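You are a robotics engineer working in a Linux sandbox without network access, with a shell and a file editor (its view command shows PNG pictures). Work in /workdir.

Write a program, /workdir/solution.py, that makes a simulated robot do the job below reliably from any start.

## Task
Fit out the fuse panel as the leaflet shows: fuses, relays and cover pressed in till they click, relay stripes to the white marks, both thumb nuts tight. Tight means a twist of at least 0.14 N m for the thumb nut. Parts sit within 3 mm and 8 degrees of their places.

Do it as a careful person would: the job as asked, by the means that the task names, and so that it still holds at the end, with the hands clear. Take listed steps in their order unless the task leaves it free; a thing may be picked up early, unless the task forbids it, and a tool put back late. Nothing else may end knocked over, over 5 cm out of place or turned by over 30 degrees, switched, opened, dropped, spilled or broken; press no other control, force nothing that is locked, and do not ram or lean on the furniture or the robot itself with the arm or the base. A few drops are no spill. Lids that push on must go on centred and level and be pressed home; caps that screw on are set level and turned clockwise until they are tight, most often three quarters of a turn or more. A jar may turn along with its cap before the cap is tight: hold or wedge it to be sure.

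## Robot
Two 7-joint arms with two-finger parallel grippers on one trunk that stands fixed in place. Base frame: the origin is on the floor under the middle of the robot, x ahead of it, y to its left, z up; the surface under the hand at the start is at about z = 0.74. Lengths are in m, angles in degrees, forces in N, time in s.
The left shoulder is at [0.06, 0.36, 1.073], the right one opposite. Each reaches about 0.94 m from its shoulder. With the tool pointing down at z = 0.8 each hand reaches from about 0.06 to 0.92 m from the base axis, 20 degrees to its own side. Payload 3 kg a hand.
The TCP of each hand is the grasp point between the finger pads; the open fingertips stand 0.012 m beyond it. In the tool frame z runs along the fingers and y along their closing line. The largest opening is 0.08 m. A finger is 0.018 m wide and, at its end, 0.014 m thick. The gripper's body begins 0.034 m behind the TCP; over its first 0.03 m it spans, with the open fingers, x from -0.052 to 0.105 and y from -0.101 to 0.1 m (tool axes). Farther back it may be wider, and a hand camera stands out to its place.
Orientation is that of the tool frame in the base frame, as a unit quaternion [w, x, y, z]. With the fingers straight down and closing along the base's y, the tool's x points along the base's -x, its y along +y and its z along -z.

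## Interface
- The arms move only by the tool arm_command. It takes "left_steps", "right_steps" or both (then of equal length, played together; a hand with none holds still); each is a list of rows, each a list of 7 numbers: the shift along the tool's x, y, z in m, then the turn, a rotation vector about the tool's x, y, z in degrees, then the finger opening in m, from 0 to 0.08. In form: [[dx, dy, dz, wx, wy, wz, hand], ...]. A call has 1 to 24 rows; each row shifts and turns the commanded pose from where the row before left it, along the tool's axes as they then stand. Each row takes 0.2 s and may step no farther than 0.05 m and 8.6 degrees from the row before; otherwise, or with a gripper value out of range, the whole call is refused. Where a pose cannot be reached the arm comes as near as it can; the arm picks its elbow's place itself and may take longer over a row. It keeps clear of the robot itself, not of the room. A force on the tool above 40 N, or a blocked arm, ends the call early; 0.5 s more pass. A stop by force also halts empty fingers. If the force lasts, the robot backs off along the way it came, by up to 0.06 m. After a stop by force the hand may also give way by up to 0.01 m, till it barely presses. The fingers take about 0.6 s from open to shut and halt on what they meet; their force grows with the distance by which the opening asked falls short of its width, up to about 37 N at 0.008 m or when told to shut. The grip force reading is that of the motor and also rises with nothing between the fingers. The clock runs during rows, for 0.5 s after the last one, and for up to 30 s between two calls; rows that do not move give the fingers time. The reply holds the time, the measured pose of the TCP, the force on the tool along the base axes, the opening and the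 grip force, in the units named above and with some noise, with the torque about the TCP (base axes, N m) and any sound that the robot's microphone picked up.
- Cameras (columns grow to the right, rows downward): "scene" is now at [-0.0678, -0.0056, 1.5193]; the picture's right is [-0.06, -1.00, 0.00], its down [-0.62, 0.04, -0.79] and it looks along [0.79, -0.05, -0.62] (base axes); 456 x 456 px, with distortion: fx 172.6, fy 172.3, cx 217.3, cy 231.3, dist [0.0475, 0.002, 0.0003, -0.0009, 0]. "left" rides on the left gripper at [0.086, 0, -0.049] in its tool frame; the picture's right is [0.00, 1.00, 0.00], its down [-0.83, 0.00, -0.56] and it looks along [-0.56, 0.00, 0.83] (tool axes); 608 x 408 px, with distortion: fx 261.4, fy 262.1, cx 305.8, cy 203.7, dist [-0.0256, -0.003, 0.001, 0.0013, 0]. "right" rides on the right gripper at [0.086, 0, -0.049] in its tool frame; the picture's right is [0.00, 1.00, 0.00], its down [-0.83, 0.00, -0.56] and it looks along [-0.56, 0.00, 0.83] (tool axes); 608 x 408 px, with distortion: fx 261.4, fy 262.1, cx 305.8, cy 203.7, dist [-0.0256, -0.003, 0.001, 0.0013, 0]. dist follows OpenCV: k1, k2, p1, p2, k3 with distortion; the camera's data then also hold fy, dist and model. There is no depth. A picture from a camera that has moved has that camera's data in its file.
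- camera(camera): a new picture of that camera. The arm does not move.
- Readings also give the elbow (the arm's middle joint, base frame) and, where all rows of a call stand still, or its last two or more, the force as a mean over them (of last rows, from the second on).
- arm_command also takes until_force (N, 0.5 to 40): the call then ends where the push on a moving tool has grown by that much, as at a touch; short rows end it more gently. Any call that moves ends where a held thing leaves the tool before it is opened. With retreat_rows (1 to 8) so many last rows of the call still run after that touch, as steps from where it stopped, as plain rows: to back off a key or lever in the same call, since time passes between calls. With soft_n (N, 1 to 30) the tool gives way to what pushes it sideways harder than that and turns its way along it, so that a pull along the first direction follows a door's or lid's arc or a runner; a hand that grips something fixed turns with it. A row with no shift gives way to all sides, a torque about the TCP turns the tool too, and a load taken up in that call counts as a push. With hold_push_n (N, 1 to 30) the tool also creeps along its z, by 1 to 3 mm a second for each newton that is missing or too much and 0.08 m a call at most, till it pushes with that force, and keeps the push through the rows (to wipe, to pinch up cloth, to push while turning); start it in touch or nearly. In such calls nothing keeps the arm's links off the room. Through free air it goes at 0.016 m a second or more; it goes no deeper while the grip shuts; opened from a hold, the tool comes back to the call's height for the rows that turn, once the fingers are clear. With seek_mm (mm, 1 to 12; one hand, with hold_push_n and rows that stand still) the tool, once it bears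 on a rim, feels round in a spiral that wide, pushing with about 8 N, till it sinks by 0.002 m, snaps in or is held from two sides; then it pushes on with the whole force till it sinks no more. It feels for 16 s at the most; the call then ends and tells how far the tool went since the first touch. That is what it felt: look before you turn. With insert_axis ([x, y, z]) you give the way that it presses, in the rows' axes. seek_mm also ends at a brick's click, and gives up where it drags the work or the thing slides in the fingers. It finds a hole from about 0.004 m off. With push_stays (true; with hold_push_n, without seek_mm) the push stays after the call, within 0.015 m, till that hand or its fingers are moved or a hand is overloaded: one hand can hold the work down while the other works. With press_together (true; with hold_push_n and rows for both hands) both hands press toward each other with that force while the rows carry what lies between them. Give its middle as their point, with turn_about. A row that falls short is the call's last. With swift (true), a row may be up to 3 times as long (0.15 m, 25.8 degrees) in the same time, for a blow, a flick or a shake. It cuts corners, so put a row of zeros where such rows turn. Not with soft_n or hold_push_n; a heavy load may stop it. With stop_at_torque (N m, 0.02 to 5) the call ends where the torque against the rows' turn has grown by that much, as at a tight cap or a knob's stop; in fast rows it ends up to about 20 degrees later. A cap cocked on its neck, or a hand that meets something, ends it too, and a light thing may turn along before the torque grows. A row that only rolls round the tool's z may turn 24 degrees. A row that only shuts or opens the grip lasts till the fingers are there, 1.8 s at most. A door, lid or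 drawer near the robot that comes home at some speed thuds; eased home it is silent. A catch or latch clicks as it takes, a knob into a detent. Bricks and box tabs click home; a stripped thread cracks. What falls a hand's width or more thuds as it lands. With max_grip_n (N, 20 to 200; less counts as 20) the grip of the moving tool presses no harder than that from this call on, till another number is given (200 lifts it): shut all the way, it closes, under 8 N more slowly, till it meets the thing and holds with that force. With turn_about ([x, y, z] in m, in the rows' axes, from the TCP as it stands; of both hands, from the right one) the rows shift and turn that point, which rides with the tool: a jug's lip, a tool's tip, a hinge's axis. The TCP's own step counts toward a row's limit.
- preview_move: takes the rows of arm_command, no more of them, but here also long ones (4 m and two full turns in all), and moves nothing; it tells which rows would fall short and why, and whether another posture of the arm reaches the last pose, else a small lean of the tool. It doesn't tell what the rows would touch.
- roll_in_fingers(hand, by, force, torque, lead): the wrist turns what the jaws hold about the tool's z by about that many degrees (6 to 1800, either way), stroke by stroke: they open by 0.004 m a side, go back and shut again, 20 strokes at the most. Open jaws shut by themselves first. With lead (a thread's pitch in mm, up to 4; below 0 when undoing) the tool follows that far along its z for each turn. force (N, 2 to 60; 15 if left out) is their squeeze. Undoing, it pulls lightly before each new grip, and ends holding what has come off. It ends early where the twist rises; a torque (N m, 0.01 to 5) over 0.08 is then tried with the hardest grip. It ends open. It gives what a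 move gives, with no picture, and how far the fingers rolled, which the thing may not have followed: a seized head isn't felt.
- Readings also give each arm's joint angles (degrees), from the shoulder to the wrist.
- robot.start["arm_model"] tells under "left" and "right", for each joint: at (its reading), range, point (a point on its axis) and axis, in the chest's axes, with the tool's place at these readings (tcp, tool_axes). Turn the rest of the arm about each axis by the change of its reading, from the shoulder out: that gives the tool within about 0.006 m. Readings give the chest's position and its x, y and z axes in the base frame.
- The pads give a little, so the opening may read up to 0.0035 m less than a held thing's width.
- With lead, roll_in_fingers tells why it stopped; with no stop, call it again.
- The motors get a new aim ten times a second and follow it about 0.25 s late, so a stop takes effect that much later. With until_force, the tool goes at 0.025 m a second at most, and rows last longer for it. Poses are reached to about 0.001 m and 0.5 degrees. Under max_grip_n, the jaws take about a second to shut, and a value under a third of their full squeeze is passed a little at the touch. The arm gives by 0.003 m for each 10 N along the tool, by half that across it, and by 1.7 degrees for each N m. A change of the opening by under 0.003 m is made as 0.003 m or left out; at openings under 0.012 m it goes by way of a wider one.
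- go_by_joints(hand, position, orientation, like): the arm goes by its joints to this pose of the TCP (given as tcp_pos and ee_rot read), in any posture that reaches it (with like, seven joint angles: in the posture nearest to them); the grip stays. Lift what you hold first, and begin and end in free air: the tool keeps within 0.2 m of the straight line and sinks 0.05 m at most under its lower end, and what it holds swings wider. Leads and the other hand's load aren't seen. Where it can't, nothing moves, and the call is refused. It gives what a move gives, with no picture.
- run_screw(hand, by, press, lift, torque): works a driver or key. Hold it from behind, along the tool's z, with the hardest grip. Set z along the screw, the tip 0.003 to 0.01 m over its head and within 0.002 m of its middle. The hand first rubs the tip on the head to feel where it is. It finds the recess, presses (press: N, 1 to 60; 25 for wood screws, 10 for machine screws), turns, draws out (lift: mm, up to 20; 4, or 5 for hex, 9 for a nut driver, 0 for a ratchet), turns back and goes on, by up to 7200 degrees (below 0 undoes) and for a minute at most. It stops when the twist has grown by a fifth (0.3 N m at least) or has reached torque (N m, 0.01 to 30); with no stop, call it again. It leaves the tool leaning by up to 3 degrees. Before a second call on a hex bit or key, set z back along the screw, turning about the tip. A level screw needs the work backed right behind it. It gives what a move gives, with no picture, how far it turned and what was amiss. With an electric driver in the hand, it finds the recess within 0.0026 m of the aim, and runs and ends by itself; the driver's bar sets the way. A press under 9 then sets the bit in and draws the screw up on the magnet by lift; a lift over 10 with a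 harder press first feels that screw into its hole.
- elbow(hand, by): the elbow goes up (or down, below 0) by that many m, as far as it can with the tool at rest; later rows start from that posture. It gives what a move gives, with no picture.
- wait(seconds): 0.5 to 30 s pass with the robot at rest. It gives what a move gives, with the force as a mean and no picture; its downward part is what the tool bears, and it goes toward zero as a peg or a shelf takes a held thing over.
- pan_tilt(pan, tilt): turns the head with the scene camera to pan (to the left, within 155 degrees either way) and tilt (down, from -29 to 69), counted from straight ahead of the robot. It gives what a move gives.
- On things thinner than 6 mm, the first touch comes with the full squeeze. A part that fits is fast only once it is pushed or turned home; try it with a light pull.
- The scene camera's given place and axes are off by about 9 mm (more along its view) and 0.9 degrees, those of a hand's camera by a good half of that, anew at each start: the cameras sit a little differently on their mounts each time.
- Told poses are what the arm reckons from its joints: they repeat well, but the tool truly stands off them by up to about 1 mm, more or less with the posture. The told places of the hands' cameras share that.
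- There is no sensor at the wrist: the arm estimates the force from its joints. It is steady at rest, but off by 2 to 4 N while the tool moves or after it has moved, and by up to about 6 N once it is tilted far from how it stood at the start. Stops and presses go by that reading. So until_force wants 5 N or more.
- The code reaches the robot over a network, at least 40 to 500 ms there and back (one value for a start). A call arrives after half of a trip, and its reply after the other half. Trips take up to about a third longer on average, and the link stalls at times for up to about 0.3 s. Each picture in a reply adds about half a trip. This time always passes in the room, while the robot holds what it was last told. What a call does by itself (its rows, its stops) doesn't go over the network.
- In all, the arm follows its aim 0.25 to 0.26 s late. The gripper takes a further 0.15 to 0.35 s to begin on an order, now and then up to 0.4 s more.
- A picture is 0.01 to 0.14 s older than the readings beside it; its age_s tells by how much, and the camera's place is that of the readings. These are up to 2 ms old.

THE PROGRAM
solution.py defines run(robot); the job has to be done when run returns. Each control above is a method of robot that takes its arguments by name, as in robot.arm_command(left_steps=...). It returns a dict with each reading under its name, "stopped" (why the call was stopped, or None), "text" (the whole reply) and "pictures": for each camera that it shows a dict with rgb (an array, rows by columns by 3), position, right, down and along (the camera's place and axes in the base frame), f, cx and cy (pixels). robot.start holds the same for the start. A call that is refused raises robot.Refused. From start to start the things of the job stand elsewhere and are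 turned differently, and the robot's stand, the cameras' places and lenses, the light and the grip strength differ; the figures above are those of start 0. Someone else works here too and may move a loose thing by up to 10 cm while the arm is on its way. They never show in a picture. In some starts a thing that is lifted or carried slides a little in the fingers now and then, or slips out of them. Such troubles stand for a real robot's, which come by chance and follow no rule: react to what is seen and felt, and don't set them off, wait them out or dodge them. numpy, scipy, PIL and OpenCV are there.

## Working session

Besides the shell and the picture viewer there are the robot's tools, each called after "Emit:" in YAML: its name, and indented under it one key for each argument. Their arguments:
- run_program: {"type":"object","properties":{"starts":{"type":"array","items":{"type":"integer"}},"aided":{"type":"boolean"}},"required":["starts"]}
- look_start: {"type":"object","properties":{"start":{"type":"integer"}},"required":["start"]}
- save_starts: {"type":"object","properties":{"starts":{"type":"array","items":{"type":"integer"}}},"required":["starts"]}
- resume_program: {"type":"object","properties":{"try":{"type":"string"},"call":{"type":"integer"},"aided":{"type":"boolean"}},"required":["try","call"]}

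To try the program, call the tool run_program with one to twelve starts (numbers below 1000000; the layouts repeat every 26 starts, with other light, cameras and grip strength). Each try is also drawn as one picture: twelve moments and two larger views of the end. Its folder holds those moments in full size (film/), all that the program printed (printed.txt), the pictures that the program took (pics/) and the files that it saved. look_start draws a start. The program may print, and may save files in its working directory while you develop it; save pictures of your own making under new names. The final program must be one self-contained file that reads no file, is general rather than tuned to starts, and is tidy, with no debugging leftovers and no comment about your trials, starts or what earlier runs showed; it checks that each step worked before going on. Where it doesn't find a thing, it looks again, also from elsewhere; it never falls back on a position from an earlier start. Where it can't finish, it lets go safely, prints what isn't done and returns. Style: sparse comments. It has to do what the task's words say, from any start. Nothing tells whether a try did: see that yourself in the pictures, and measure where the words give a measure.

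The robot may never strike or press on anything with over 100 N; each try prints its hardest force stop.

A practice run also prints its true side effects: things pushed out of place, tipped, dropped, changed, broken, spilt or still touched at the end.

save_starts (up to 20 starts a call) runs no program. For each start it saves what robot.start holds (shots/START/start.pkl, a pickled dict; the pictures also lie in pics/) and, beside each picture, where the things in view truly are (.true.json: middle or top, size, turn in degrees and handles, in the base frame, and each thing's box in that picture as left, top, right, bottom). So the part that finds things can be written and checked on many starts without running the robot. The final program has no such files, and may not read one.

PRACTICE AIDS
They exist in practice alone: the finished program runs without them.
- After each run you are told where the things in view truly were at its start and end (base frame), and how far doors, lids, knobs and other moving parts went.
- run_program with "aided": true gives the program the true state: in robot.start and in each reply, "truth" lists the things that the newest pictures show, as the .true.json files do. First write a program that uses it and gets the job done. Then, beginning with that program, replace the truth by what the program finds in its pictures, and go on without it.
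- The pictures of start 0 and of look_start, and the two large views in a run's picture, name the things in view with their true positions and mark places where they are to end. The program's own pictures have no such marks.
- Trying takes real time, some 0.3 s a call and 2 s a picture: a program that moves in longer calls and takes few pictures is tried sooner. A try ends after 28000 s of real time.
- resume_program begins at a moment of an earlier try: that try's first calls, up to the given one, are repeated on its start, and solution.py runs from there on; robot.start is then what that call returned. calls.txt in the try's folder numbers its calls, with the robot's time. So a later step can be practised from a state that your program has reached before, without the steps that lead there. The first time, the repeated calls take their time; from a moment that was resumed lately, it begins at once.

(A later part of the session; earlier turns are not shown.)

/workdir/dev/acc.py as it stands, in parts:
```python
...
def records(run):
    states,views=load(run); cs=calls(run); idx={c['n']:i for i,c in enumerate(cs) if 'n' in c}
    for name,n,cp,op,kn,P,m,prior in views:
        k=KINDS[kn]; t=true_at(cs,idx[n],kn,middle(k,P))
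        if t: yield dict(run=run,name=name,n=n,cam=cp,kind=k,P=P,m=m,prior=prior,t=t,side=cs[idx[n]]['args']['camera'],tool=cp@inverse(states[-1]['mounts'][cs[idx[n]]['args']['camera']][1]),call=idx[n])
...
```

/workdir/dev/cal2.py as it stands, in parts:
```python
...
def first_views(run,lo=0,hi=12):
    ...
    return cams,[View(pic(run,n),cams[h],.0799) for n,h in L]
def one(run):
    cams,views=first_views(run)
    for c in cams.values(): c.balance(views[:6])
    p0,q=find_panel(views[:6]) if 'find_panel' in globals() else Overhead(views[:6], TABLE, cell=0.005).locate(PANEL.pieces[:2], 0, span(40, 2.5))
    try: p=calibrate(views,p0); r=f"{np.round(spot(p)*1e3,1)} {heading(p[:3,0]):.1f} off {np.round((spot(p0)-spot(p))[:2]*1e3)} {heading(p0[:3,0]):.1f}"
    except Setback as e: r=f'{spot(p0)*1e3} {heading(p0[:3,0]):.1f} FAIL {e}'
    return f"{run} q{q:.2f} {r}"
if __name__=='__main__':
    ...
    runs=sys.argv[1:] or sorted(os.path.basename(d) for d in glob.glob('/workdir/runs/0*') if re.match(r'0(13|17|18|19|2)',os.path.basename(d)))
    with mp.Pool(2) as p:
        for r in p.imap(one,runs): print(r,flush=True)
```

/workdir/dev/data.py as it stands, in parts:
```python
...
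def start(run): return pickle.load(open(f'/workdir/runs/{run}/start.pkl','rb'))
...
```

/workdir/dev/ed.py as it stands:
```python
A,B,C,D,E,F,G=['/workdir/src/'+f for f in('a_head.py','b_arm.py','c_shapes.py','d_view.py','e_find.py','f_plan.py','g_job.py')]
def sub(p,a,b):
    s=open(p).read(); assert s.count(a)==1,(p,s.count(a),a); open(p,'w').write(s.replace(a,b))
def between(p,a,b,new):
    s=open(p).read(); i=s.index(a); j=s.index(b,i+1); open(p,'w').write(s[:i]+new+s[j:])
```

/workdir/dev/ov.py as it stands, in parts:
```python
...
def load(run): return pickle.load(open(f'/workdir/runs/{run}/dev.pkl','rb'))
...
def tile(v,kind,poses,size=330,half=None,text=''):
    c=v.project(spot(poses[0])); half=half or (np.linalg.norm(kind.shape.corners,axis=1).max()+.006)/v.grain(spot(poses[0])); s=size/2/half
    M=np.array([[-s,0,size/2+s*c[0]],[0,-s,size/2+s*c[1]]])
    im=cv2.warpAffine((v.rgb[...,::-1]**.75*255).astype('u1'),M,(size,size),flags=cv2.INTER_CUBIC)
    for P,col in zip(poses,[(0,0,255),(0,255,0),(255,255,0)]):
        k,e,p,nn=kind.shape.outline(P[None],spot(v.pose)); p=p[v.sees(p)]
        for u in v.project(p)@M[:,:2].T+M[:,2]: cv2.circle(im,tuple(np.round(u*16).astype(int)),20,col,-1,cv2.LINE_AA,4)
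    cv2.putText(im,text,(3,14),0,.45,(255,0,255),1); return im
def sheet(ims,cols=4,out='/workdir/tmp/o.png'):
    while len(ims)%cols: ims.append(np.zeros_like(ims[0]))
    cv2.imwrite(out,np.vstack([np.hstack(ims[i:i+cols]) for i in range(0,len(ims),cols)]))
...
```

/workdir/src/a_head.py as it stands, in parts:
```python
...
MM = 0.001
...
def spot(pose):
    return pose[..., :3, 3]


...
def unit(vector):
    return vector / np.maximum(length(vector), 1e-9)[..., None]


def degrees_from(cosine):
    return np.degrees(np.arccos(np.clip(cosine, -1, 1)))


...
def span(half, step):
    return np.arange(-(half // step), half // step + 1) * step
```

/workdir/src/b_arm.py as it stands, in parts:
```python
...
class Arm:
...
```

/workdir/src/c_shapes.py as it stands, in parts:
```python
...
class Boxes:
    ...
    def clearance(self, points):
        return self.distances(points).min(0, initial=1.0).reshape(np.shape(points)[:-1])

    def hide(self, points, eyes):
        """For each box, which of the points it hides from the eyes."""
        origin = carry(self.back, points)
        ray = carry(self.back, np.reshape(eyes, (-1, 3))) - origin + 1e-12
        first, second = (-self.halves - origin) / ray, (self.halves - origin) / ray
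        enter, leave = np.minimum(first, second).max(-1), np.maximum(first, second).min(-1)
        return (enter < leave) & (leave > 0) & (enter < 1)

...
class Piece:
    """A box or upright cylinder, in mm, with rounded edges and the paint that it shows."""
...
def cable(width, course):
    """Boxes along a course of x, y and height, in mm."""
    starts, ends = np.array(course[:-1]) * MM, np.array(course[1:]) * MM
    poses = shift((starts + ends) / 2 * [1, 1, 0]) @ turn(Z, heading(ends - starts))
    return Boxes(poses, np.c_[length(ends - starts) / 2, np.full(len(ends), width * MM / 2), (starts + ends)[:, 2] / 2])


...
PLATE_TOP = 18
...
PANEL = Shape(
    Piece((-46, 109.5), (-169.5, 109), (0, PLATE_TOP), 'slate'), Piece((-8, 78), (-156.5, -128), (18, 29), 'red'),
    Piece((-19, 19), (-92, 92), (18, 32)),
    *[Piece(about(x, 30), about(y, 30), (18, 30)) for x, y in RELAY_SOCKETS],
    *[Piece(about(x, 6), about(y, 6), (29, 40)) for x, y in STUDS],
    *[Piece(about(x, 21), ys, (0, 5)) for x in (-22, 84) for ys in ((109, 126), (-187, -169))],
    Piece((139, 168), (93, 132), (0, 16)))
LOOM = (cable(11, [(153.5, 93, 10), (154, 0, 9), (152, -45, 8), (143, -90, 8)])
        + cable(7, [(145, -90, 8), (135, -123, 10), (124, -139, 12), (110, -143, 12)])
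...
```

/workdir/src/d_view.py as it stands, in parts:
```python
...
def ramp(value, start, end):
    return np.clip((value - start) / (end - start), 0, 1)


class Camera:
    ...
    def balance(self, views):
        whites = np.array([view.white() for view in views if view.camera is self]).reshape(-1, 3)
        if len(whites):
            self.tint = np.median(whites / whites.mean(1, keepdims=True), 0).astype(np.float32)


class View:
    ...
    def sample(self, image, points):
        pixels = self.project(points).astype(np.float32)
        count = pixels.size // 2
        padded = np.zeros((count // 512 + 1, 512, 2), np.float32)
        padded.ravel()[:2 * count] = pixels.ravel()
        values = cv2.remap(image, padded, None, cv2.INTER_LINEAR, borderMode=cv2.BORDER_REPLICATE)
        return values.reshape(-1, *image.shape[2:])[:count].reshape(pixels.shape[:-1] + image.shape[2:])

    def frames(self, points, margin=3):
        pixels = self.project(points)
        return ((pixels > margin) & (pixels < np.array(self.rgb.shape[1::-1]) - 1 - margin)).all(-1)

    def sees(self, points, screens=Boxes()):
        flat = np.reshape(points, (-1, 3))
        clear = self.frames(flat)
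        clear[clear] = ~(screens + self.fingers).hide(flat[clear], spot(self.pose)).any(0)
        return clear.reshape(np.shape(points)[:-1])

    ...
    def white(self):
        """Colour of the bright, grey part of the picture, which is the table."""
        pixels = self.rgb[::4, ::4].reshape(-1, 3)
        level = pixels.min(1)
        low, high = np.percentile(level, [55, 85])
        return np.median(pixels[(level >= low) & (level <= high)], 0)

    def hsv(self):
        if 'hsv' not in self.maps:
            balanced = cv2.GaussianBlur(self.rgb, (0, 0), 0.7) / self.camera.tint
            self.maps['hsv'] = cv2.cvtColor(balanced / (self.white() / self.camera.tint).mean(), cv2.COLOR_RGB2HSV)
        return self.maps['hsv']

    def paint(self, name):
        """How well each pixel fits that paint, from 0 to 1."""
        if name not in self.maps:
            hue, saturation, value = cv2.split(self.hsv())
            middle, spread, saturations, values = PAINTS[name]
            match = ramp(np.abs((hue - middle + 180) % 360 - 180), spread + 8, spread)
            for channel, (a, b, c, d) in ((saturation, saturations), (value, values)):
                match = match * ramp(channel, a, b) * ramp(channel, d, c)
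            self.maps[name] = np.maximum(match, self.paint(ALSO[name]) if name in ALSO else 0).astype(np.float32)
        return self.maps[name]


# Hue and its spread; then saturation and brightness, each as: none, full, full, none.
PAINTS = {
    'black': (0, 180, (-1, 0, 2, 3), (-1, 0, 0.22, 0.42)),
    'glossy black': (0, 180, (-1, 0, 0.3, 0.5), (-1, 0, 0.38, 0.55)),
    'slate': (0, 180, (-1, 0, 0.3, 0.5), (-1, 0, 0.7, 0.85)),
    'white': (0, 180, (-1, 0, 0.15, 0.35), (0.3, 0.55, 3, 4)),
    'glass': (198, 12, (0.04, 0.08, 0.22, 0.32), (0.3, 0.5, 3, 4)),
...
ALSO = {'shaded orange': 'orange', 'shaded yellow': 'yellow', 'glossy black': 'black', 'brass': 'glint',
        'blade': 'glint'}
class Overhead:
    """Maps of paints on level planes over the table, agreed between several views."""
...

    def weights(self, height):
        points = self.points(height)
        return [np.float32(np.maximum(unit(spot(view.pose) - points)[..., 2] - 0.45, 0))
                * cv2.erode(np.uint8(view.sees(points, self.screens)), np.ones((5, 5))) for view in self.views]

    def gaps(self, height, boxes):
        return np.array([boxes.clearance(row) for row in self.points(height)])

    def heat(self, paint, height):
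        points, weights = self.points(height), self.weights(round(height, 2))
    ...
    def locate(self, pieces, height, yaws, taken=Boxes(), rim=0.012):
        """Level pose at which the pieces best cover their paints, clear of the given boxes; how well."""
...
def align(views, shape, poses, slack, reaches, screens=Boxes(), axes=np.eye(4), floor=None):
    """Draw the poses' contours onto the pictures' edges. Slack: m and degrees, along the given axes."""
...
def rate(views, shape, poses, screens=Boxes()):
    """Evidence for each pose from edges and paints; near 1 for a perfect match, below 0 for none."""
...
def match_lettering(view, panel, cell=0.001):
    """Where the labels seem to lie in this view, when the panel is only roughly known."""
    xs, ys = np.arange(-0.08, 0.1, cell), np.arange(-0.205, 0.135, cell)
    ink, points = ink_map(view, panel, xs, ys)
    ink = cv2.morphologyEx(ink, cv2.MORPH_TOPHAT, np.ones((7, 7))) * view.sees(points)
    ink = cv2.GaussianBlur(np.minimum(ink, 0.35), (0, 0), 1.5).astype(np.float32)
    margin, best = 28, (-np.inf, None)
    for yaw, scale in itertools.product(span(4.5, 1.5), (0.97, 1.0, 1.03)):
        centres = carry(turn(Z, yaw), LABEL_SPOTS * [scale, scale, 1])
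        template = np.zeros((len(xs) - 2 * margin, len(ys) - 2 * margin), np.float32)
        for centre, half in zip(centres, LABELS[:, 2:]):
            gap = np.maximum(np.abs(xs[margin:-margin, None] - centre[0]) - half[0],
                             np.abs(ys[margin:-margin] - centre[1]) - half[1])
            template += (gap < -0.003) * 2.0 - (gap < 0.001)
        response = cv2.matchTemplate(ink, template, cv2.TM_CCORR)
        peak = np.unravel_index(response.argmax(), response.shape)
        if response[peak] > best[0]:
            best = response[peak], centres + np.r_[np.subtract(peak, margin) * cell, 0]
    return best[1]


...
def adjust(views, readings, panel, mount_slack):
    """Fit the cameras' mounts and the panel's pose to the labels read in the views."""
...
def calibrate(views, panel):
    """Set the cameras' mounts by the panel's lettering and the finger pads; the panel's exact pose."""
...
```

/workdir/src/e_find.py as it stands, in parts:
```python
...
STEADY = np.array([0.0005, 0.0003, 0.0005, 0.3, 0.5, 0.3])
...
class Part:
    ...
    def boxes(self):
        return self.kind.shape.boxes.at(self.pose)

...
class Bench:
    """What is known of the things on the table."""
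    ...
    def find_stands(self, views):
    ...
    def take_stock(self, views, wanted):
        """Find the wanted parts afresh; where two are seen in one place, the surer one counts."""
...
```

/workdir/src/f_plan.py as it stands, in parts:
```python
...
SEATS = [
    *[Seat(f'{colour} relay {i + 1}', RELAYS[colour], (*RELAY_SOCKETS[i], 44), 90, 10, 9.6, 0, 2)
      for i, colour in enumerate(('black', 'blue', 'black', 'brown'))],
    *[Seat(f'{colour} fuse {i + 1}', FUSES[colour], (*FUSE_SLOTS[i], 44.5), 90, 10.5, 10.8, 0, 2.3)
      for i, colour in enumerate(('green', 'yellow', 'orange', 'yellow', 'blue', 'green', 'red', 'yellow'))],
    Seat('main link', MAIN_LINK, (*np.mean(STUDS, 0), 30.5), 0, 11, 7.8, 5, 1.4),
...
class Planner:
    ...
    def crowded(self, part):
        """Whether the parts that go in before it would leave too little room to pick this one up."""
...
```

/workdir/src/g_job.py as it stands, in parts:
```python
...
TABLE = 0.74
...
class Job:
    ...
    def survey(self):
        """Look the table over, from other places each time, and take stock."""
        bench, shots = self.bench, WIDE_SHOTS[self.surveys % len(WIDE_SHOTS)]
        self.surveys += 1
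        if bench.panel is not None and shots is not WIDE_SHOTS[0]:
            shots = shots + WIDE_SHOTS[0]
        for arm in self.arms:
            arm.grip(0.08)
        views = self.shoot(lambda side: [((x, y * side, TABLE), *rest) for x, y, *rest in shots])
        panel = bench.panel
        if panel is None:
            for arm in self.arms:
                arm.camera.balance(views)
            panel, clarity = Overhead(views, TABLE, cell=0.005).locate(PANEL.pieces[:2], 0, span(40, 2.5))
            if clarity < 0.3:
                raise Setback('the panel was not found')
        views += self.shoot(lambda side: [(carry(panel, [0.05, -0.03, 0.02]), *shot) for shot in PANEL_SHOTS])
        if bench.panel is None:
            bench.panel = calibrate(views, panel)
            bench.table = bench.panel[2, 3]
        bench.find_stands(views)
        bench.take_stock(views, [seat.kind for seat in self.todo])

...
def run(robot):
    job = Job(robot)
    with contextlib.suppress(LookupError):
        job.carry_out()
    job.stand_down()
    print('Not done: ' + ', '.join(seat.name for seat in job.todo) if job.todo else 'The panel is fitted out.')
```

```bash
cd /workdir/dev; cat > /tmp/e2.py <<'EOF'
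from ed import *
sub(C,"LOOM = (cable(","""PANEL_MARKS = [PANEL.pieces[1], Piece((-24, 19), (-92, 92), (18, 32), 'black'),
               Piece((57, 92), (-87, 93), (18, 30), 'black')]
LOOM = (cable(""")
sub(G,"locate(PANEL.pieces[:2], 0, span(40, 2.5))","locate(PANEL_MARKS, 0, span(40, 2.5))")
sub(G,"if clarity < 0.3:","if clarity < 0.2:")
sub(D,"np.arange(-0.08, 0.1, cell), np.arange(-0.205, 0.135, cell)","np.arange(-0.1, 0.12, cell), np.arange(-0.215, 0.145, cell)")
sub(D,"margin, best = 28,","margin, best = 32,")
sub(D,"itertools.product(span(4.5, 1.5), (0.97, 1.0, 1.03))","itertools.product(span(9, 1.5), (0.97, 1.0, 1.03))")
EOF
PYTHONPATH=. python3 /tmp/e2.py; sed -i 's/locate(PANEL.pieces\[:2\], 0, span(40, 2.5))/locate(PANEL_MARKS, 0, span(40, 2.5))/' cal2.py
python3 - <<'EOF'
s=open('/workdir/dev/cal2.py').read()
s=s.replace("def one(run):\n    cams,views=first_views(run)","_adjust=adjust; LOG=[]\ndef adjust(views,readings,panel,slack):\n    r=_adjust(views,readings,panel,slack); LOG.append(f'{[len(i) for i,_ in readings]} {r[1]:.2f}'); return r\ndef one(run):\n    LOG.clear(); cams,views=first_views(run.rstrip('+'),*((12,24) if run[-1]=='+' else ()))")
s=s.replace('return f"{run} q{q:.2f} {r}"','return f"{run} q{q:.2f} {r} {LOG[0] if LOG else 0} {LOG[-1] if LOG else 0}".replace(", "," ")')
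s=s.replace("    with mp.Pool","    runs+=['021_start1+']\n    with mp.Pool")
open('/workdir/dev/cal2.py','w').write(s)
EOF
time python3 cal2.py
```

```text
013_start0 q0.49 [629.9 -24.4 739.2] -0.1 off [-5. -6.] 0.0 0 0
013_start1 q0.35 [679.7  75.8 739.6] 0.1 off [-10. -16.] 0.0 0 0
013_start10 q0.43 [679.4  25.7 739.9] -0.0 off [-4. -1.] 0.0 0 0
013_start11 q0.40 [629.2  75.6 740. ] -0.0 off [-4. -1.] 0.0 0 0
013_start2 q0.44 [629.8  25.4 739.9] -0.1 off [-5. -5.] 0.0 0 0
013_start3 q0.40 [629.3  25.1 740. ] -0.1 off [ 1. -5.] -2.5 0 0
013_start4 q0.48 [629.9 -74.6 739.6] -0.2 off [0. 5.] 0.0 0 0
013_start5 q0.42 [630.5  25.3 739.8] -0.1 off [-1. -5.] -2.5 0 0
013_start6 q0.41 [629.3  75.7 739.2] -0.1 off [-4. -6.] 0.0 0 0
013_start7 q0.37 [630.   25.7 739.9] -0.1 off [-10.  -6.] -2.5 0 0
013_start8 q0.47 [629.6 -24.4 740.1] 0.4 off [ 0. -1.] -2.5 0 0
013_start9 q0.40 [629.4  75.4 740.1] 0.1 off [-4. -0.] 0.0 0 0
017_start12 q0.46 [679.7  25.6 739.8] -0.0 off [-5. -1.] 0.0 0 0
017_start13 q0.39 [629.8  25.3 739.7] 0.0 off [-5. -0.] 0.0 0 0
017_start14 q0.46 [630.3 -25.2 739.8] -0.3 off [-5. -5.] 0.0 0 0
018_start15 q0.40 [629.1  75.6 739.9] 0.2 off [ -4. -11.] 2.5 0 0
018_start16 q0.38 [629.3  25.2 740. ] 0.2 off [-4. -5.] -2.5 0 0
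019_start17 q0.46 [629.3  75.7 739.8] 0.1 off [ 1. -1.] 0.0 0 0
019_start18 q0.48 [630.3 125.1 740.3] -0.1 off [-0. -0.] -2.5 0 0
019_start19 q0.34 [630.4  25.  739.3] -0.1 off [-15.   0.] 0.0 0 0
019_start20 q0.35 [630.2 -24.2 739.5] -0.2 off [-10.  -6.] 0.0 0 0
019_start21 q0.41 [629.8  25.4 739.9] -0.1 off [-10.  -5.] 5.0 0 0
019_start22 q0.51 [629.6 -24.8 740.3] -0.1 off [ 0. -0.] 0.0 0 0
019_start23 q0.40 [629.8  75.7 739.8] -0.1 off [-5.  4.] 0.0 0 0
019_start24 q0.45 [629.7 -24.1 739.8] -0.2 off [ 0. -1.] -2.5 0 0
019_start25 q0.48 [629.4  76.  739.3] 0.0 off [ 1. -1.] -2.5 0 0
020_start12 q0.45 [679.7  25.5 739.7] 0.0 off [-5. -1.] 0.0 0 0
020_start17 q0.47 [629.3  75.6 739.7] 0.1 off [ 1. -1.] 0.0 0 0
020_start2 q0.44 [629.9  25.2 739.8] -0.1 off [-5. -5.] 0.0 0 0
021_start1 q0.35 [679.7  75.5 739.9] 0.0 off [-10. -16.] 0.0 0 0
021_start12 q0.46 [679.7  25.5 739.8] 0.1 off [-5. -0.] 0.0 0 0
021_start13 q0.40 [629.7  25.3 739.7] 0.1 off [-5. -0.] 2.5 0 0
021_start14 q0.45 [630.4 -25.2 739.8] -0.3 off [-5. -5.] 0.0 0 0
021_start15 q0.41 [629.1  75.5 739.9] 0.4 off [ -4. -10.] 2.5 0 0
021_start16 q0.38 [629.3  25.3 740. ] 0.2 off [-4. -5.] -2.5 0 0
021_start17 q0.46 [629.3  75.7 739.7] 0.0 off [ 1. -1.] 0.0 0 0
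021_start18 q0.47 [630.4 125.4 740.3] -0.3 off [-0. -0.] -2.5 0 0
021_start19 q0.35 [630.3  25.  739.3] -0.1 off [-15.   0.] 0.0 0 0
021_start2 q0.44 [629.8  25.2 739.8] -0.1 off [-5. -5.] 0.0 0 0
021_start22 q0.50 [629.6 -24.7 740.2] -0.2 off [ 0. -0.] 0.0 0 0
021_start23 q0.40 [629.7  75.7 739.8] -0.1 off [-5.  4.] 0.0 0 0
021_start1+ q0.30 [679.7  75.5 739.8] 0.2 off [-10.  -6.] -5.0 0 0
real	0m52.031s
user	1m39.097s
sys	0m3.379s
```

```bash
cd /workdir/dev; sed -i 's/^def one(run):/calibrate.__globals__["adjust"]=adjust\ndef one(run):/' cal2.py; python3 cal2.py | awk '{print $1, $0}' | sed 's/ .*off \[[^]]*\]//' | cut -c1-100 | awk 'NR%3==0'; cat > mem.py <<'EOF'
from cal2 import *
import resource,tracemalloc
from dry import bench_of
def rss(t): print(t,resource.getrusage(0).ru_maxrss//1024,'MB',round(time.process_time()))
rss('start'); run=sys.argv[1]
cams,views=first_views(run); rss('views')
for c in cams.values(): c.balance(views[:6])
p0,q=Overhead(views[:6],TABLE,cell=.005).locate(PANEL_MARKS,0,span(40,2.5)); rss('coarse')
p=calibrate(views,p0); rss('calib'); b=Bench(p,p[2,3]); b.find_stands(views); rss('stands'); b.take_stock(views,[s.kind for s in SEATS]); rss('stock')
class R: start=start(run)
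st=dict(R.start); arms=[Arm(R,h,st) for h in('left','right')]; pl=Planner(b,arms)
for part in b.loose: pl.crowded(part); rss(part.kind.name)
EOF
python3 mem.py 021_start2
```

```text
013_start10 0.0 [13 13 13 13 13 13] 0.05 [13 13 13 13 13 13] 0.05
013_start3 -2.5 [13 13 13 12 13 13] 0.06 [13 13 13 10 13 13] 0.06
013_start6 0.0 [11 13 13 13 12 13] 0.06 [11 13 13 13 12 13] 0.06
013_start9 0.0 [11 13 13 6 12 13] 0.06 [11 13 13 9 11 13] 0.07
017_start14 0.0 [13 13 13 13 13 13] 0.05 [13 13 13 13 13 13] 0.05
019_start17 0.0 [12 13 13 13 13 13] 0.05 [12 13 13 13 13 13] 0.05
019_start20 0.0 [13 13 13 13 13 13] 0.05 [13 13 13 13 13 13] 0.06
019_start23 0.0 [11 13 13 13 13 13] 0.05 [13 13 13 13 13 13] 0.06
020_start12 0.0 [13 13 13 13 13 13] 0.05 [13 13 13 13 13 13] 0.05
021_start1 0.0 [13 13 13 13 13 13] 0.05 [13 13 13 13 13 13] 0.05
021_start14 0.0 [13 13 13 13 13 13] 0.05 [13 13 13 13 13 13] 0.05
021_start17 0.0 [12 13 13 13 13 13] 0.05 [12 13 13 13 13 13] 0.06
021_start2 0.0 [13 13 13 13 13 13] 0.04 [12 13 13 13 13 13] 0.04
021_start1+ -5.0 [13 13 13 13 13 13] 0.05 [13 13 13 13 13 13] 0.05
start 99 MB 0
views 137 MB 0
coarse 176 MB 1
calib 261 MB 3
stands 284 MB 6
stock 510 MB 34
blue relay 510 MB 34
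copper link 510 MB 34
brown relay 510 MB 34
black relay 510 MB 34
green fuse 510 MB 34
yellow fuse 510 MB 34
yellow fuse 510 MB 34
orange fuse 510 MB 34
red fuse 510 MB 35
fuse cover 510 MB 35
thumb nut 510 MB 35
blue fuse 510 MB 37
black relay 510 MB 42
thumb nut 510 MB 42
yellow fuse 510 MB 48
green fuse 510 MB 52
```

```bash
cd /workdir/dev; grep -n "\.paint(" ../src/*.py | cut -c1-170; grep -n "hsv()" ../src/*.py | cut -c1-150
```

```text
../src/d_view.py:94:            self.maps[name] = np.maximum(match, self.paint(ALSO[name]) if name in ALSO else 0).astype(np.float32)
../src/d_view.py:146:            total[weight > 0] += weight[weight > 0] * view.sample(view.paint(paint), points[weight > 0])
../src/d_view.py:189:        match = np.pad(view.sample(view.paint(paint), line[own]), ((0, 0), (3, 3)), 'edge')
../src/d_view.py:238:        spill = view.sample(view.paint(shape.paints[0].removeprefix('glossy ')), points + 3 * grain * normals)
../src/d_view.py:245:            fill += np.bincount(k[own], areas[own] * (view.sample(view.paint(paint), points[own]) - 0.5), count)
../src/e_find.py:99:        agreement += view.sample(view.paint(paint), cloud).mean(1) / len(views)
../src/d_view.py:89:            hue, saturation, value = cv2.split(self.hsv())
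../src/e_find.py:172:    light = np.array([view.sample(view.hsv(), points)[..., 2] for view in views])
```

```bash
cd /workdir/dev; cat > /tmp/e3.py <<'EOF'
from ed import *
between(D,"    def hsv(self):","\n\n# Hue and its spread",'''    def hsv(self):
        balanced = cv2.GaussianBlur(self.rgb, (0, 0), 0.7) / self.camera.tint
        return cv2.cvtColor(balanced / (self.white() / self.camera.tint).mean(), cv2.COLOR_RGB2HSV)

    def paint_map(self, name):
        if name not in self.maps:
            hue, saturation, value = cv2.split(self.hsv())
            middle, spread, saturations, values = PAINTS[name]
            match = ramp(np.abs((hue - middle + 180) % 360 - 180), spread + 8, spread)
            for channel, (a, b, c, d) in ((saturation, saturations), (value, values)):
                match = match * ramp(channel, a, b) * ramp(channel, d, c)
            self.maps[name] = np.maximum(np.uint8(255 * match), self.paint_map(ALSO[name]) if name in ALSO else 0)
        return self.maps[name]

    def paint(self, name, points):
        """How well the picture fits that paint at the points, from 0 to 1."""
        return self.sample(self.paint_map(name), points) / 255
''')
sub(D,"view.sample(view.paint(paint), points[weight > 0])","view.paint(paint, points[weight > 0])")
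sub(D,"view.sample(view.paint(paint), line[own])","view.paint(paint, line[own])")
sub(D,"view.sample(view.paint(shape.paints[0].removeprefix('glossy ')), points + 3 * grain * normals)","view.paint(shape.paints[0].removeprefix('glossy '), points + 3 * grain * normals)")
sub(D,"view.sample(view.paint(paint), points[own])","view.paint(paint, points[own])")
sub(E,"view.sample(view.paint(paint), cloud)","view.paint(paint, cloud)")
between(D,"    def weights(self, height):","    def gaps(self, height",'''    def weights(self, height):
        points, weights = self.points(height), []
        for view in self.views:
            seen = np.vstack([view.sees(rows, self.screens) for rows in np.array_split(points, 12)])
            steepness = np.float32(np.maximum(unit(spot(view.pose) - points)[..., 2] - 0.45, 0))
            weights.append(steepness * cv2.erode(np.uint8(seen), np.ones((5, 5))))
        return weights

''')
sub(D,"return np.array([boxes.clearance(row) for row in self.points(height)])","return np.float32([boxes.clearance(row) for row in self.points(height)])")
EOF
PYTHONPATH=. python3 /tmp/e3.py; grep -n "slate" ../src/*.py; python3 mem.py 021_start2 | head -7
```

```text
../src/c_shapes.py:182:    Piece((-46, 109.5), (-169.5, 109), (0, PLATE_TOP), 'slate'), Piece((-8, 78), (-156.5, -128), (18, 29), 'red'),
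../src/d_view.py:103:    'slate': (0, 180, (-1, 0, 0.3, 0.5), (-1, 0, 0.7, 0.85)),
start 99 MB 0
views 137 MB 0
coarse 151 MB 1
calib 232 MB 3
stands 237 MB 5
stock 249 MB 33
blue relay 249 MB 33
```

```bash
cd /workdir/dev; cat > /tmp/e4.py <<'EOF'
from ed import *
sub(D,'''        clear = self.frames(flat)
        clear[clear] = ~(screens + self.fingers).hide(flat[clear], spot(self.pose)).any(0)
''','''        clear, screens = self.frames(flat), screens + self.fingers
        for batch in np.array_split(np.flatnonzero(clear), 1 + len(flat) // 8000):
            clear[batch] = ~screens.hide(flat[batch], spot(self.pose)).any(0)
''')
between(D,"    def weights(self, height):","    def gaps(self, height",'''    def weights(self, height):
        points = self.points(height)
        return [np.float32(np.maximum(unit(spot(view.pose) - points)[..., 2] - 0.45, 0))
                * cv2.erode(np.uint8(view.sees(points, self.screens)), np.ones((5, 5))) for view in self.views]

''')
sub(D,"    'slate': (0, 180, (-1, 0, 0.3, 0.5), (-1, 0, 0.7, 0.85)),\n","")
sub(C,"(0, PLATE_TOP), 'slate')","(0, PLATE_TOP))")
EOF
PYTHONPATH=. python3 /tmp/e4.py; python3 mem.py 021_start2 | sed -n '4,6p;$p'; cd ../runs; sed -n '/^\[4[3-9]\]/,/^\[6[2]\]/p' 021_start17/trace.txt | cut -c1-250 | grep -v "picture\|go_by" | tail -22; grep -n "passed its limit" 021_start1[478]/trace.txt | cut -c1-220
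```

```text
calib 185 MB 3
stands 232 MB 5
stock 252 MB 33
yellow fuse 288 MB 51
[45]   arm_co l 1 0.08  t 76.7 [0.7351, 0.2028, 0.8477] F [-1.0, 0.8, -0.1] Mz -0.03 w 0.0799 q [12, 41, 1, 92, -1, 47, 14]  
[48]   arm_co l 1 0.08  t 83.3 [0.7551, 0.2127, 0.8478] F [-0.7, -0.2, -0.3] Mz 0.02 w 0.0799 q [10, 44, 3, 87, -2, 49, -107]  
[49] << inspect  = <red fuse m1.09 [748.9, 199.9, 748.3] z[0.66, -0.66, 0.37] x[0.25, -0.27, -0.93] w0.0>
[49]    grasp G(s1.0 left T([741.1, 195.5, 755.9] yaw-158 tilt10) open61 <red fuse m0.00 [7.4, -1.2, 9.0] z[0.42, 0.86, -0.28] x[-0.04, 0.33, 0.94] w46.8>)
[49] >> pick <red fuse m1.09 [748.9, 199.9, 748.3] z[0.66, -0.66, 0.37] x[0.25, -0.27, -0.93] w0.0> G(s1.0 left T([741.1, 195.5, 755.9] yaw-158 tilt10) open61 <red fuse m0.00 [7.4, -1.2, 9.0] z[0.42, 0.86, -0.28] x[-0.04, 0.33, 0.94] w46.8>)
[51]   arm_co l 3 0.08  t 99.0 [0.7338, 0.1933, 0.8] F [0.1, 0.2, -1.9] Mz -0.06 w 0.0799 q [13, 44, 1, 99, -12, 30, -134]  
[52]   arm_co l 1 0.060767403523788406  t 100.7 [0.7338, 0.1933, 0.8002] F [0.4, 0.0, -1.7] Mz -0.03 w 0.061 q [13, 44, 1, 99, -12, 30, -133]  
[53]   arm_co l 1 0.060767403523788406  t 102.0 [0.7338, 0.1933, 0.8002] F [0.4, 0.0, -1.8] Mz -0.04 w 0.061 q [13, 44, 1, 99, -12, 30, -133]  
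[54] << follow <red fuse m1.09 [748.9, 199.9, 748.3] z[0.66, -0.66, 0.37] x[0.25, -0.27, -0.93] w0.0> = <red fuse m1.08 [749.2, 200.1, 748.3] z[0.66, -0.66, 0.37] x[0.25, -0.27, -0.93] w0.0>
[55]   arm_co l 1 0.060767403523788406  t 104.1 [0.7378, 0.1945, 0.7817] F [0.0, 0.5, -0.5] Mz -0.02 w 0.061 q [13, 46, 2, 97, -12, 28, -134]  
[56]   arm_co l 7 0.060767403523788406 {'until_force': 8} t 106.6 [0.7412, 0.1955, 0.755] F [-0.4, -0.3, -0.5] Mz -0.06 w 0.061 q [13, 50, 1, 95, -12, 27, -133]  
[57]   arm_co l 1 0.060767403523788406  t 107.9 [0.7412, 0.1956, 0.7563] F [0.1, -1.2, -0.5] Mz -0.08 w 0.061 q [13, 50, 1, 95, -12, 27, -133]  
[58]   arm_co l 1 0.0 {'max_grip_n': 20} t 111.2 [0.7442, 0.1962, 0.7579] F [5.4, 0.6, 1.8] Mz 0.12 w 0.0208 q [13, 50, 1, 94, -13, 28, -134]  
[59]   arm_co l 1 0.060767403523788406  t 113.5 [0.7441, 0.1962, 0.7578] F [1.3, 0.9, -1.1] Mz 0.09 w 0.0608 q [13, 50, 1, 94, -12, 28, -133]  
[60]   arm_co l 2 0.060767403523788406  t 114.9 [0.7306, 0.1932, 0.7983] F [-0.9, -0.5, -1.2] Mz 0.02 w 0.0608 q [12, 43, 2, 100, -13, 29, -133]  
[60] !! SETBACK in pick <red fuse m1.09 [748.9, 199.9, 748.3] z[0.66, -0.66, 0.37] x[0.25, -0.27, -0.93] w0.0> G(s1.0 left T([741.1, 195.5, 755.9] yaw-158 tilt10) open61 <red fuse m0.00 [7.4, -1.2, 9.0] z[0.42, 0.86, -0.28] x[-0.04, 0.33, 0.94] w46.8
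[60] >> stand_down 
[61]   arm_co l 3 0.060767403523788406  t 116.7 [0.731, 0.194, 0.8793] F [-1.3, 1.4, -1.2] Mz -0.06 w 0.0608 q [11, 34, 4, 101, -12, 36, -135]  
021_start17/trace.txt:479:[342]   arm_co r 16 0.0 {'until_force': 34} t 690.8 [0.6298, 0.1549, 0.8084] F [1.3, 1.0, 1.2] Mz -0.01 w 0.0 q [39, 60, 4, 64, -4, 56, -47]  heard: snap | stopped in row 11 (right hand): the fo
021_start18/trace.txt:1046:[740]   arm_co r 5 0.0 {'until_force': 7} t 1263.5 [0.639, -0.0171, 0.7957] F [-0.8, 1.7, 0.2] Mz -0.18 w 0.0189 q [18, 44, 14, 97, -14, 40, -181]  stopped in row 3 (right hand): the force on t
```

```bash
cd /workdir/runs; sed -n '1036,1052p' 021_start18/trace.txt | cut -c1-330; echo; grep -n -B7 "sits badly\|start_thread.*slipped" 021_start14/trace.txt | cut -c1-290
```

```text
[733] >> screw_on right thumb nut 1
[733] >> start_thread right thumb nut 1
[734]   go_by_ r 0   t 1257.1 [0.6389, -0.0172, 0.8804] F [-1.3, 1.7, -0.7] Mz -0.03 w 0.0189 q [18, 35, 15, 98, -11, 48, -182] like [19, 35, 13, 98, -10, 48, -183] 
[735]   arm_co r 3 0.0  t 1258.5 [0.638, -0.0158, 0.8124] F [-0.6, 0.9, 0.1] Mz -0.06 w 0.0189 q [18, 42, 14, 97, -14, 42, -181]  
[736]   arm_co r 1 0.0  t 1259.6 [0.638, -0.0162, 0.8122] F [-0.8, 0.6, 0.4] Mz -0.06 w 0.0189 q [18, 42, 14, 98, -14, 42, -181]  
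[737]   picture 115 right
[737] << find_held <thumb nut m0.00 [-0.2, 0.0, 7.7] z[-0.0, -0.0, 1.0] x[-0.94, 0.34, -0.0] w19.9> = <thumb nut m0.59 [-0.2, 0.1, 7.7] z[-0.0, 0.0, 1.0] x[-0.94, 0.34, -0.0] w19.9>
[737] << panel_offset T([630.4, 125.4, 740.4] yaw180 tilt180) = [0.0, 0.0, 0.0]
[738]   arm_co r 1 0.0  t 1261.1 [0.6394, -0.0176, 0.8062] F [-0.4, 0.7, -0.2] Mz 0.07 w 0.0189 q [18, 43, 14, 97, -14, 42, -181]  
[739]   arm_co r 1 0.0  t 1262.1 [0.6381, -0.0156, 0.8007] F [-1.3, 0.7, -0.9] Mz -0.02 w 0.0189 q [18, 44, 14, 97, -14, 41, -181]  
[740]   arm_co r 5 0.0 {'until_force': 7} t 1263.5 [0.639, -0.0171, 0.7957] F [-0.8, 1.7, 0.2] Mz -0.18 w 0.0189 q [18, 44, 14, 97, -14, 40, -181]  stopped in row 3 (right hand): the force on the tool passed its limit at 40 N (the readings are from after the stop); the commanded pose is now the measured one
[741]   arm_co r 23 0.0 {'hold_push_n': 5, 'turn_about': [np.float64(-0.00022939032038316043), np.float64(7.465883958690522e-05), 0]} t 1268.9 [0.6392, -0.017, 0.7939] F [-2.5, -0.9, 4.7] Mz 0.02 w 0.0189 q [58, 49, -31, 96, 33, 44, 62]  
[742]   arm_co r 5 0.0 {'until_force': 7} t 1270.7 [0.6392, -0.017, 0.7939] F [-1.4, 0.5, 0.0] Mz -0.05 w 0.0189 q [58, 49, -31, 96, 33, 44, 62]  stopped in row 5 (right hand): FORCE; 's line, as far along as the tool got
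[742] << start_thread  = [638.86, -17.28, 788.03]
[743]   arm_co r 1 0.0279  t 1272.1 [0.6392, -0.0169, 0.794] F [-1.0, 0.8, 0.6] Mz -0.04 w 0.0279 q [58, 49, -31, 96, 33, 44, 62]  
[744]   arm_co r 1 0.0279  t 1273.1 [0.6392, -0.0169, 0.7939] F [-1.0, 0.8, 0.6] Mz -0.04 w 0.0279 q [58, 49, -31, 96, 33, 44, 62]  
[745]   arm_co r 12 0.0279  t 1276.3 [0.6387, -0.0175, 0.7948] F [-1.2, 1.2, 0.0] Mz -0.22 w 0.0279 q [17, 45, 15, 97, -17, 41, -157]  

498-[354]   picture 57 left
499-[354] << find_held <yellow fuse m0.62 [3.3, 0.0, 17.9] z[0.05, 0.0, 1.0] x[1.0, -0.0, -0.05] w29.4> = <yellow fuse m0.86 [6.6, -0.1, 10.7] z[-0.1, -0.0, 0.99] x[0.99, -0.0, 0.1] w29.4>
500-[355]   arm_co l 6 0.0 {'until_force': 25} t 590.5 [0.6318, 0.0215, 0.8276] F [-0.1, 0.6, 0.0] Mz -0.05 w 0.0281 q [28, 38, 3, 102, 1, 39, -61]  
501-[356]   arm_co l 2 0.0  t 591.7 [0.6311, 0.0223, 0.8217] F [0.3, 1.5, 1.1] Mz 0.15 w 0.0281 q [33, 40, -2, 98, -6, 46, -54]  
502-[357]   arm_co l 1 0.0  t 592.7 [0.631, 0.0222, 0.8215] F [0.0, 1.2, 1.2] Mz 0.14 w 0.0281 q [33, 40, -2, 98, -6, 45, -54]  
503-[358]   picture 58 left
504-[358] << find_held <yellow fuse m0.86 [6.6, -0.1, 10.7] z[-0.1, -0.0, 0.99] x[0.99, -0.0, 0.1] w29.4> = <yellow fuse m1.06 [3.4, 0.2, 11.8] z[0.46, 0.0, 0.89] x[0.89, -0.0, -0.46] w29.4>
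505:[358] !! SETBACK in press_in left yellow fuse 2 : it sits badly in the fingers
--
835-[592]   arm_co l 1 0.0  t 978.7 [0.6309, -0.0589, 0.8159] F [1.5, -1.2, 1.6] Mz 0.17 w 0.0281 q [33, 46, 4, 89, -1, 43, -54]  
836-[593]   arm_co l 6 0.0 {'until_force': 7} t 980.4 [0.631, -0.0593, 0.8108] F [1.4, 0.2, 1.8] Mz 0.05 w 0.0281 q [33, 47, 4, 89, -1, 43, -54]  stopped in row 5 (left hand): FORCE; 's line, as far along as the tool got
837-[594]   arm_co l 14 0.0 {'until_force': 24} t 983.2 [0.6312, -0.0634, 0.8089] F [2.0, 0.0, 1.2] Mz -0.08 w 0.0281 q [33, 47, 4, 88, -1, 43, -54]  stopped in row 10 (left hand): FORCE; 's line, as far along as the tool got
838-[595]   arm_co l 1 0.0  t 984.1 [0.6312, -0.0635, 0.8089] F [1.9, -0.2, 0.6] Mz -0.07 w 0.0281 q [33, 47, 4, 88, -1, 43, -54]  
839-[596]   picture 92 left
840-[596] << find_held <green fuse m0.69 [2.5, 0.3, 16.7] z[0.04, 0.0, 1.0] x[1.0, 0.0, -0.04] w29.1> = <green fuse m0.67 [6.3, 0.5, 12.6] z[0.28, 0.0, 0.96] x[0.96, 0.0, -0.28] w29.1>
841-[597]   arm_co l 6 0.0 {'until_force': 25} t 986.6 [0.6312, -0.0632, 0.8278] F [1.0, -0.6, 0.2] Mz 0.04 w 0.0281 q [33, 45, 4, 89, -1, 44, -54]  
842:[597] !! SETBACK in press_in left green fuse 6 : it sits badly in the fingers
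--
1117-[794]   picture 123 right
1118-[794] << find_held <copper link m0.00 [0.0, 0.0, 3.5] z[-0.0, 0.0, 1.0] x[-1.0, 0.0, -0.0] w20.0> = <copper link m1.14 [-0.1, 0.1, 3.2] z[-0.0, -0.0, 1.0] x[-1.0, -0.0, -0.0] w20.0>
1119-[794] << panel_offset T([630.4, -25.2, 739.8] yaw180 tilt180) = [0.6, 0.41, -0.11]
1120-[795]   arm_co r 1 0.0  t 1310.2 [0.6652, -0.1671, 0.7942] F [1.1, 0.4, -0.7] Mz 0.08 w 0.019 q [17, 38, 1, 106, -1, 36, 19]  
1121-[796]   arm_co r 1 0.0  t 1311.2 [0.6646, -0.167, 0.7892] F [1.6, 1.2, 0.1] Mz 0.01 w 0.019 q [17, 39, 1, 107, -1, 34, 18]  
1122-[797]   arm_co r 6 0.0 {'until_force': 7} t 1313.0 [0.6647, -0.1673, 0.7816] F [1.8, 1.0, 0.7] Mz 0.12 w 0.019 q [17, 40, 1, 107, -1, 33, 18]  stopped in row 5 (right hand): FORCE; 's line, as far along as the tool got
1123-[798]   arm_co r 6 0.0 {'until_force': 25} t 1314.9 [0.6642, -0.1674, 0.802] F [1.4, 2.0, -1.8] Mz 0.13 w 0.019 q [17, 37, 1, 108, -1, 35, 18]  
1124:[798] !! SETBACK in lay_link right main link : it sits badly in the fingers
--
1312-[948]   arm_co r 1 0.0 {'max_grip_n': 200} t 1578.4 [0.4369, -0.2762, 0.7543] F [0.5, 2.4, 0.4] Mz 0.06 w 0.0198 q [12, 21, 0, 155, -2, 3, -51]  
1313-[949]   arm_co r 4 0.0 {'until_force': 25} t 1580.0 [0.4366, -0.2765, 0.7686] F [1.1, 3.0, -1.8] Mz -0.16 w 0.0198 q [12, 18, 1, 156, -2, 5, -51]  
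1314-[950]   arm_co r 2 0.0  t 1581.2 [0.4365, -0.2761, 0.8084] F [1.9, 0.9, -1.6] Mz 0.08 w 0.0198 q [11, 9, 2, 158, -1, 12, -52]  
1315-[950] << pick  = right
1316-[950] >> screw_on right thumb nut 2
1317-[950] >> start_thread right thumb nut 2
1318-[951]   go_by_ r 0   t 1583.1 [0.4736, -0.2624, 0.8138] F [-0.8, 1.7, -1.1] Mz 0.01 w 0.0 q [11, 12, 2, 151, 0, 16, -68] like [11, 33, 7, 102, -5, 46, -180] stopped (right hand): the held thing left the tool; the commanded pose is now the measured one
1319:[951] !! SETBACK in start_thread right thumb nut 2 : it slipped out of the fingers
```

```bash
cd /workdir/runs; sed -n '483,499p;824,836p;1110,1118p' 021_start14/trace.txt | grep -v "  picture" | cut -c1-270; cd ../dev; python3 - <<'EOF'
from acc import *
run='021_start14'
for r in records(run):
    if r['name']=='find_held' and r['n'] in (55,56,57,58,90,91,92,123,124,125,126):
        k,P,t=r['kind'],r['P'],r['t']; print(r['n'],k.name,np.round((middle(k,P)-t['centre'])*1e3,1),round(degrees_from(-P[2,2]),1),t['tilt'],t['centre'],t.get('turn'))
EOF
```

```text
[344] << find_held <yellow fuse m0.00 [1.6, 0.0, 16.4] z[0.14, -0.0, 0.99] x[0.99, -0.0, -0.14] w29.4> = <yellow fuse m1.11 [1.6, 0.1, 16.1] z[0.15, 0.0, 0.99] x[0.99, -0.0, -0.15] w29.4>
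[344] << hand_over  = left
[344] >> press_in left yellow fuse 2
[345]   go_by_ l 0   t 577.8 [0.6306, 0.0305, 0.8802] F [1.4, -0.5, 0.9] Mz 0.05 w 0.0284 q [23, 31, 6, 106, 6, 40, -67] like [24, 31, 5, 106, 7, 40, -67] 
[346]   arm_co l 2 0.0  t 579.0 [0.6312, 0.0301, 0.8272] F [0.9, -1.3, 2.8] Mz 0.03 w 0.0284 q [23, 37, 6, 105, 6, 34, -68]  
[347]   arm_co l 1 0.0  t 580.0 [0.6309, 0.0303, 0.8268] F [0.8, -1.4, 2.7] Mz -0.04 w 0.0284 q [23, 37, 6, 105, 6, 34, -68]  
[348] << find_held <yellow fuse m1.11 [1.6, 0.1, 16.1] z[0.15, 0.0, 0.99] x[0.99, -0.0, -0.15] w29.4> = <yellow fuse m0.62 [3.3, 0.0, 17.9] z[0.05, 0.0, 1.0] x[1.0, -0.0, -0.05] w29.4>
[348] << panel_offset T([630.4, -25.2, 739.8] yaw180 tilt180) = [0.19, 0.49, 0.66]
[349]   arm_co l 1 0.0  t 581.4 [0.6305, 0.0282, 0.8217] F [1.6, -0.7, 0.0] Mz 0.15 w 0.0284 q [28, 38, 2, 102, 1, 38, -62]  
[350]   arm_co l 1 0.0  t 582.3 [0.6308, 0.0275, 0.8185] F [1.2, -0.8, 0.8] Mz 0.04 w 0.0284 q [28, 39, 2, 102, 1, 38, -62]  
[351]   arm_co l 6 0.0 {'until_force': 7} t 584.1 [0.6313, 0.0275, 0.8124] F [2.0, 0.1, 1.3] Mz 0.09 w 0.0284 q [28, 39, 2, 102, 1, 38, -62]  stopped in row 5 (left hand): FORCE; 's line, as far along as the tool got
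[352]   arm_co l 14 0.0 {'until_force': 24} t 587.0 [0.6315, 0.022, 0.8083] F [2.0, 0.2, 0.3] Mz 0.04 w 0.0281 q [28, 40, 3, 101, 1, 37, -61]  stopped in row 11 (left hand): FORCE; 's line, as far along as the tool got
[353]   arm_co l 1 0.0  t 588.0 [0.6315, 0.0218, 0.8082] F [2.1, 0.2, 0.4] Mz 0.04 w 0.0281 q [28, 40, 3, 102, 1, 37, -61]  
[354] << find_held <yellow fuse m0.62 [3.3, 0.0, 17.9] z[0.05, 0.0, 1.0] x[1.0, -0.0, -0.05] w29.4> = <yellow fuse m0.86 [6.6, -0.1, 10.7] z[-0.1, -0.0, 0.99] x[0.99, -0.0, 0.1] w29.4>
[586] << find_held <green fuse m0.00 [2.1, 0.0, 13.7] z[0.14, -0.0, 0.99] x[0.99, 0.0, -0.14] w29.1> = <green fuse m0.33 [2.2, 0.2, 13.8] z[0.14, -0.0, 0.99] x[0.99, 0.0, -0.14] w29.1>
[586] << hand_over  = left
[586] >> press_in left green fuse 6
[587]   go_by_ l 0   t 973.9 [0.6296, -0.0589, 0.8797] F [0.9, 0.5, 1.3] Mz 0.0 w 0.0281 q [29, 38, 7, 93, 4, 44, -58] like [30, 38, 6, 93, 4, 44, -59] 
[588]   arm_co l 2 0.0  t 975.1 [0.6301, -0.0579, 0.8258] F [2.3, 1.4, 0.6] Mz 0.08 w 0.0281 q [29, 44, 7, 93, 3, 38, -58]  
[589]   arm_co l 1 0.0  t 976.1 [0.6301, -0.0577, 0.8255] F [2.2, 1.4, 0.3] Mz 0.14 w 0.0281 q [29, 44, 7, 93, 3, 39, -58]  
[590] << find_held <green fuse m0.33 [2.2, 0.2, 13.8] z[0.14, -0.0, 0.99] x[0.99, 0.0, -0.14] w29.1> = <green fuse m0.69 [2.5, 0.3, 16.7] z[0.04, 0.0, 1.0] x[1.0, 0.0, -0.04] w29.1>
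[590] << panel_offset T([630.4, -25.2, 739.8] yaw180 tilt180) = [0.87, 0.68, 0.51]
[591]   arm_co l 1 0.0  t 977.7 [0.6308, -0.0602, 0.8205] F [1.6, -0.3, 1.0] Mz 0.06 w 0.0281 q [33, 46, 4, 89, -1, 44, -54]  
[592]   arm_co l 1 0.0  t 978.7 [0.6309, -0.0589, 0.8159] F [1.5, -1.2, 1.6] Mz 0.17 w 0.0281 q [33, 46, 4, 89, -1, 43, -54]  
[593]   arm_co l 6 0.0 {'until_force': 7} t 980.4 [0.631, -0.0593, 0.8108] F [1.4, 0.2, 1.8] Mz 0.05 w 0.0281 q [33, 47, 4, 89, -1, 43, -54]  stopped in row 5 (left hand): FORCE; 's line, as far along as the tool got
[789]   arm_co r 4 0.0 {'until_force': 25} t 1302.0 [0.5861, -0.322, 0.7724] F [1.0, 1.3, -2.7] Mz -0.07 w 0.019 q [6, 29, -2, 130, 2, 20, -70]  
[790]   arm_co r 2 0.0  t 1303.1 [0.586, -0.3219, 0.8125] F [0.6, 2.2, -1.9] Mz -0.06 w 0.019 q [6, 23, -2, 132, 1, 25, -70]  
[790] << pick  = right
[790] >> lay_link right main link
[791]   go_by_ r 0   t 1306.3 [0.6642, -0.1674, 0.8797] F [0.4, 1.7, -2.0] Mz -0.11 w 0.019 q [17, 29, 1, 108, -1, 43, 18] like [17, 29, 1, 108, -1, 43, 19] 
[792]   arm_co r 3 0.0  t 1307.7 [0.6649, -0.1678, 0.8008] F [-1.0, 0.4, -0.1] Mz -0.01 w 0.019 q [17, 37, 1, 107, -1, 35, 18]  
[793]   arm_co r 1 0.0  t 1308.7 [0.665, -0.1681, 0.8011] F [-0.9, 0.4, -0.3] Mz 0.01 w 0.019 q [17, 37, 1, 107, -1, 35, 18]  
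[794] << find_held <copper link m0.00 [0.0, 0.0, 3.5] z[-0.0, 0.0, 1.0] x[-1.0, 0.0, -0.0] w20.0> = <copper link m1.14 [-0.1, 0.1, 3.2] z[-0.0, -0.0, 1.0] x[-1.0, -0.0, -0.0] w20.0>
55 yellow fuse [ 0.9  0.6 -0.8] 44.8 43 [0.48, 0.01, 0.863] None
56 yellow fuse [ 0.7 -0.4 -2.3] 5.9 2 [0.631, 0.031, 0.805] None
57 yellow fuse [1.1 0.2 1.3] 8.9 20 [0.631, 0.027, 0.79] None
58 yellow fuse [0.8 0.2 1.3] 33.3 29 [0.631, 0.03, 0.804] None
90 green fuse [ 1.3  0.5 -0.7] 44.9 43 [0.48, 0.011, 0.865] None
91 green fuse [ 1.4 -0.7 -2.3] 5.8 1 [0.63, -0.057, 0.805] None
92 green fuse [ 1.3  3.  -0.9] 13.0 15 [0.631, -0.059, 0.791] None
123 copper link [ 0.3 -0.5 -0.4] 0.4 1 [0.665, -0.167, 0.798] None
```

```bash
cd /workdir/dev; cat > t12.py <<'EOF'
from acc import *
run=sys.argv[1]; ns=list(map(int,sys.argv[2:])); st=load(run)[0]; ims=[]
for r in records(run):
    if r['name']=='find_held' and r['n'] in ns:
        v=view(run,r['n'],st); k=r['kind']; P0=v.tool@r['prior']
        S=align([v],k.shape,P0,STEADY,np.array([2.5,2,1.5,1,.7])*MM,axes=v.tool)[0]
        print(r['n'],rate([v],k.shape,np.array([P0,S,r['P']]))/k.usual)
        ims+=[tile(v,k,[P0],400),tile(v,k,[S],400),tile(v,k,[r['P']],400)]
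        w=copy.copy(v); w.rgb=np.dstack([v.paint_map(k.shape.paints[0])/255]*3); ims.append(tile(w,k,[P0],400))
sheet(ims,4)
EOF
python3 t12.py 021_start14 56 91
```

```text
56 [0.61 0.6  0.82]
91 [0.57 0.6  0.88]
```

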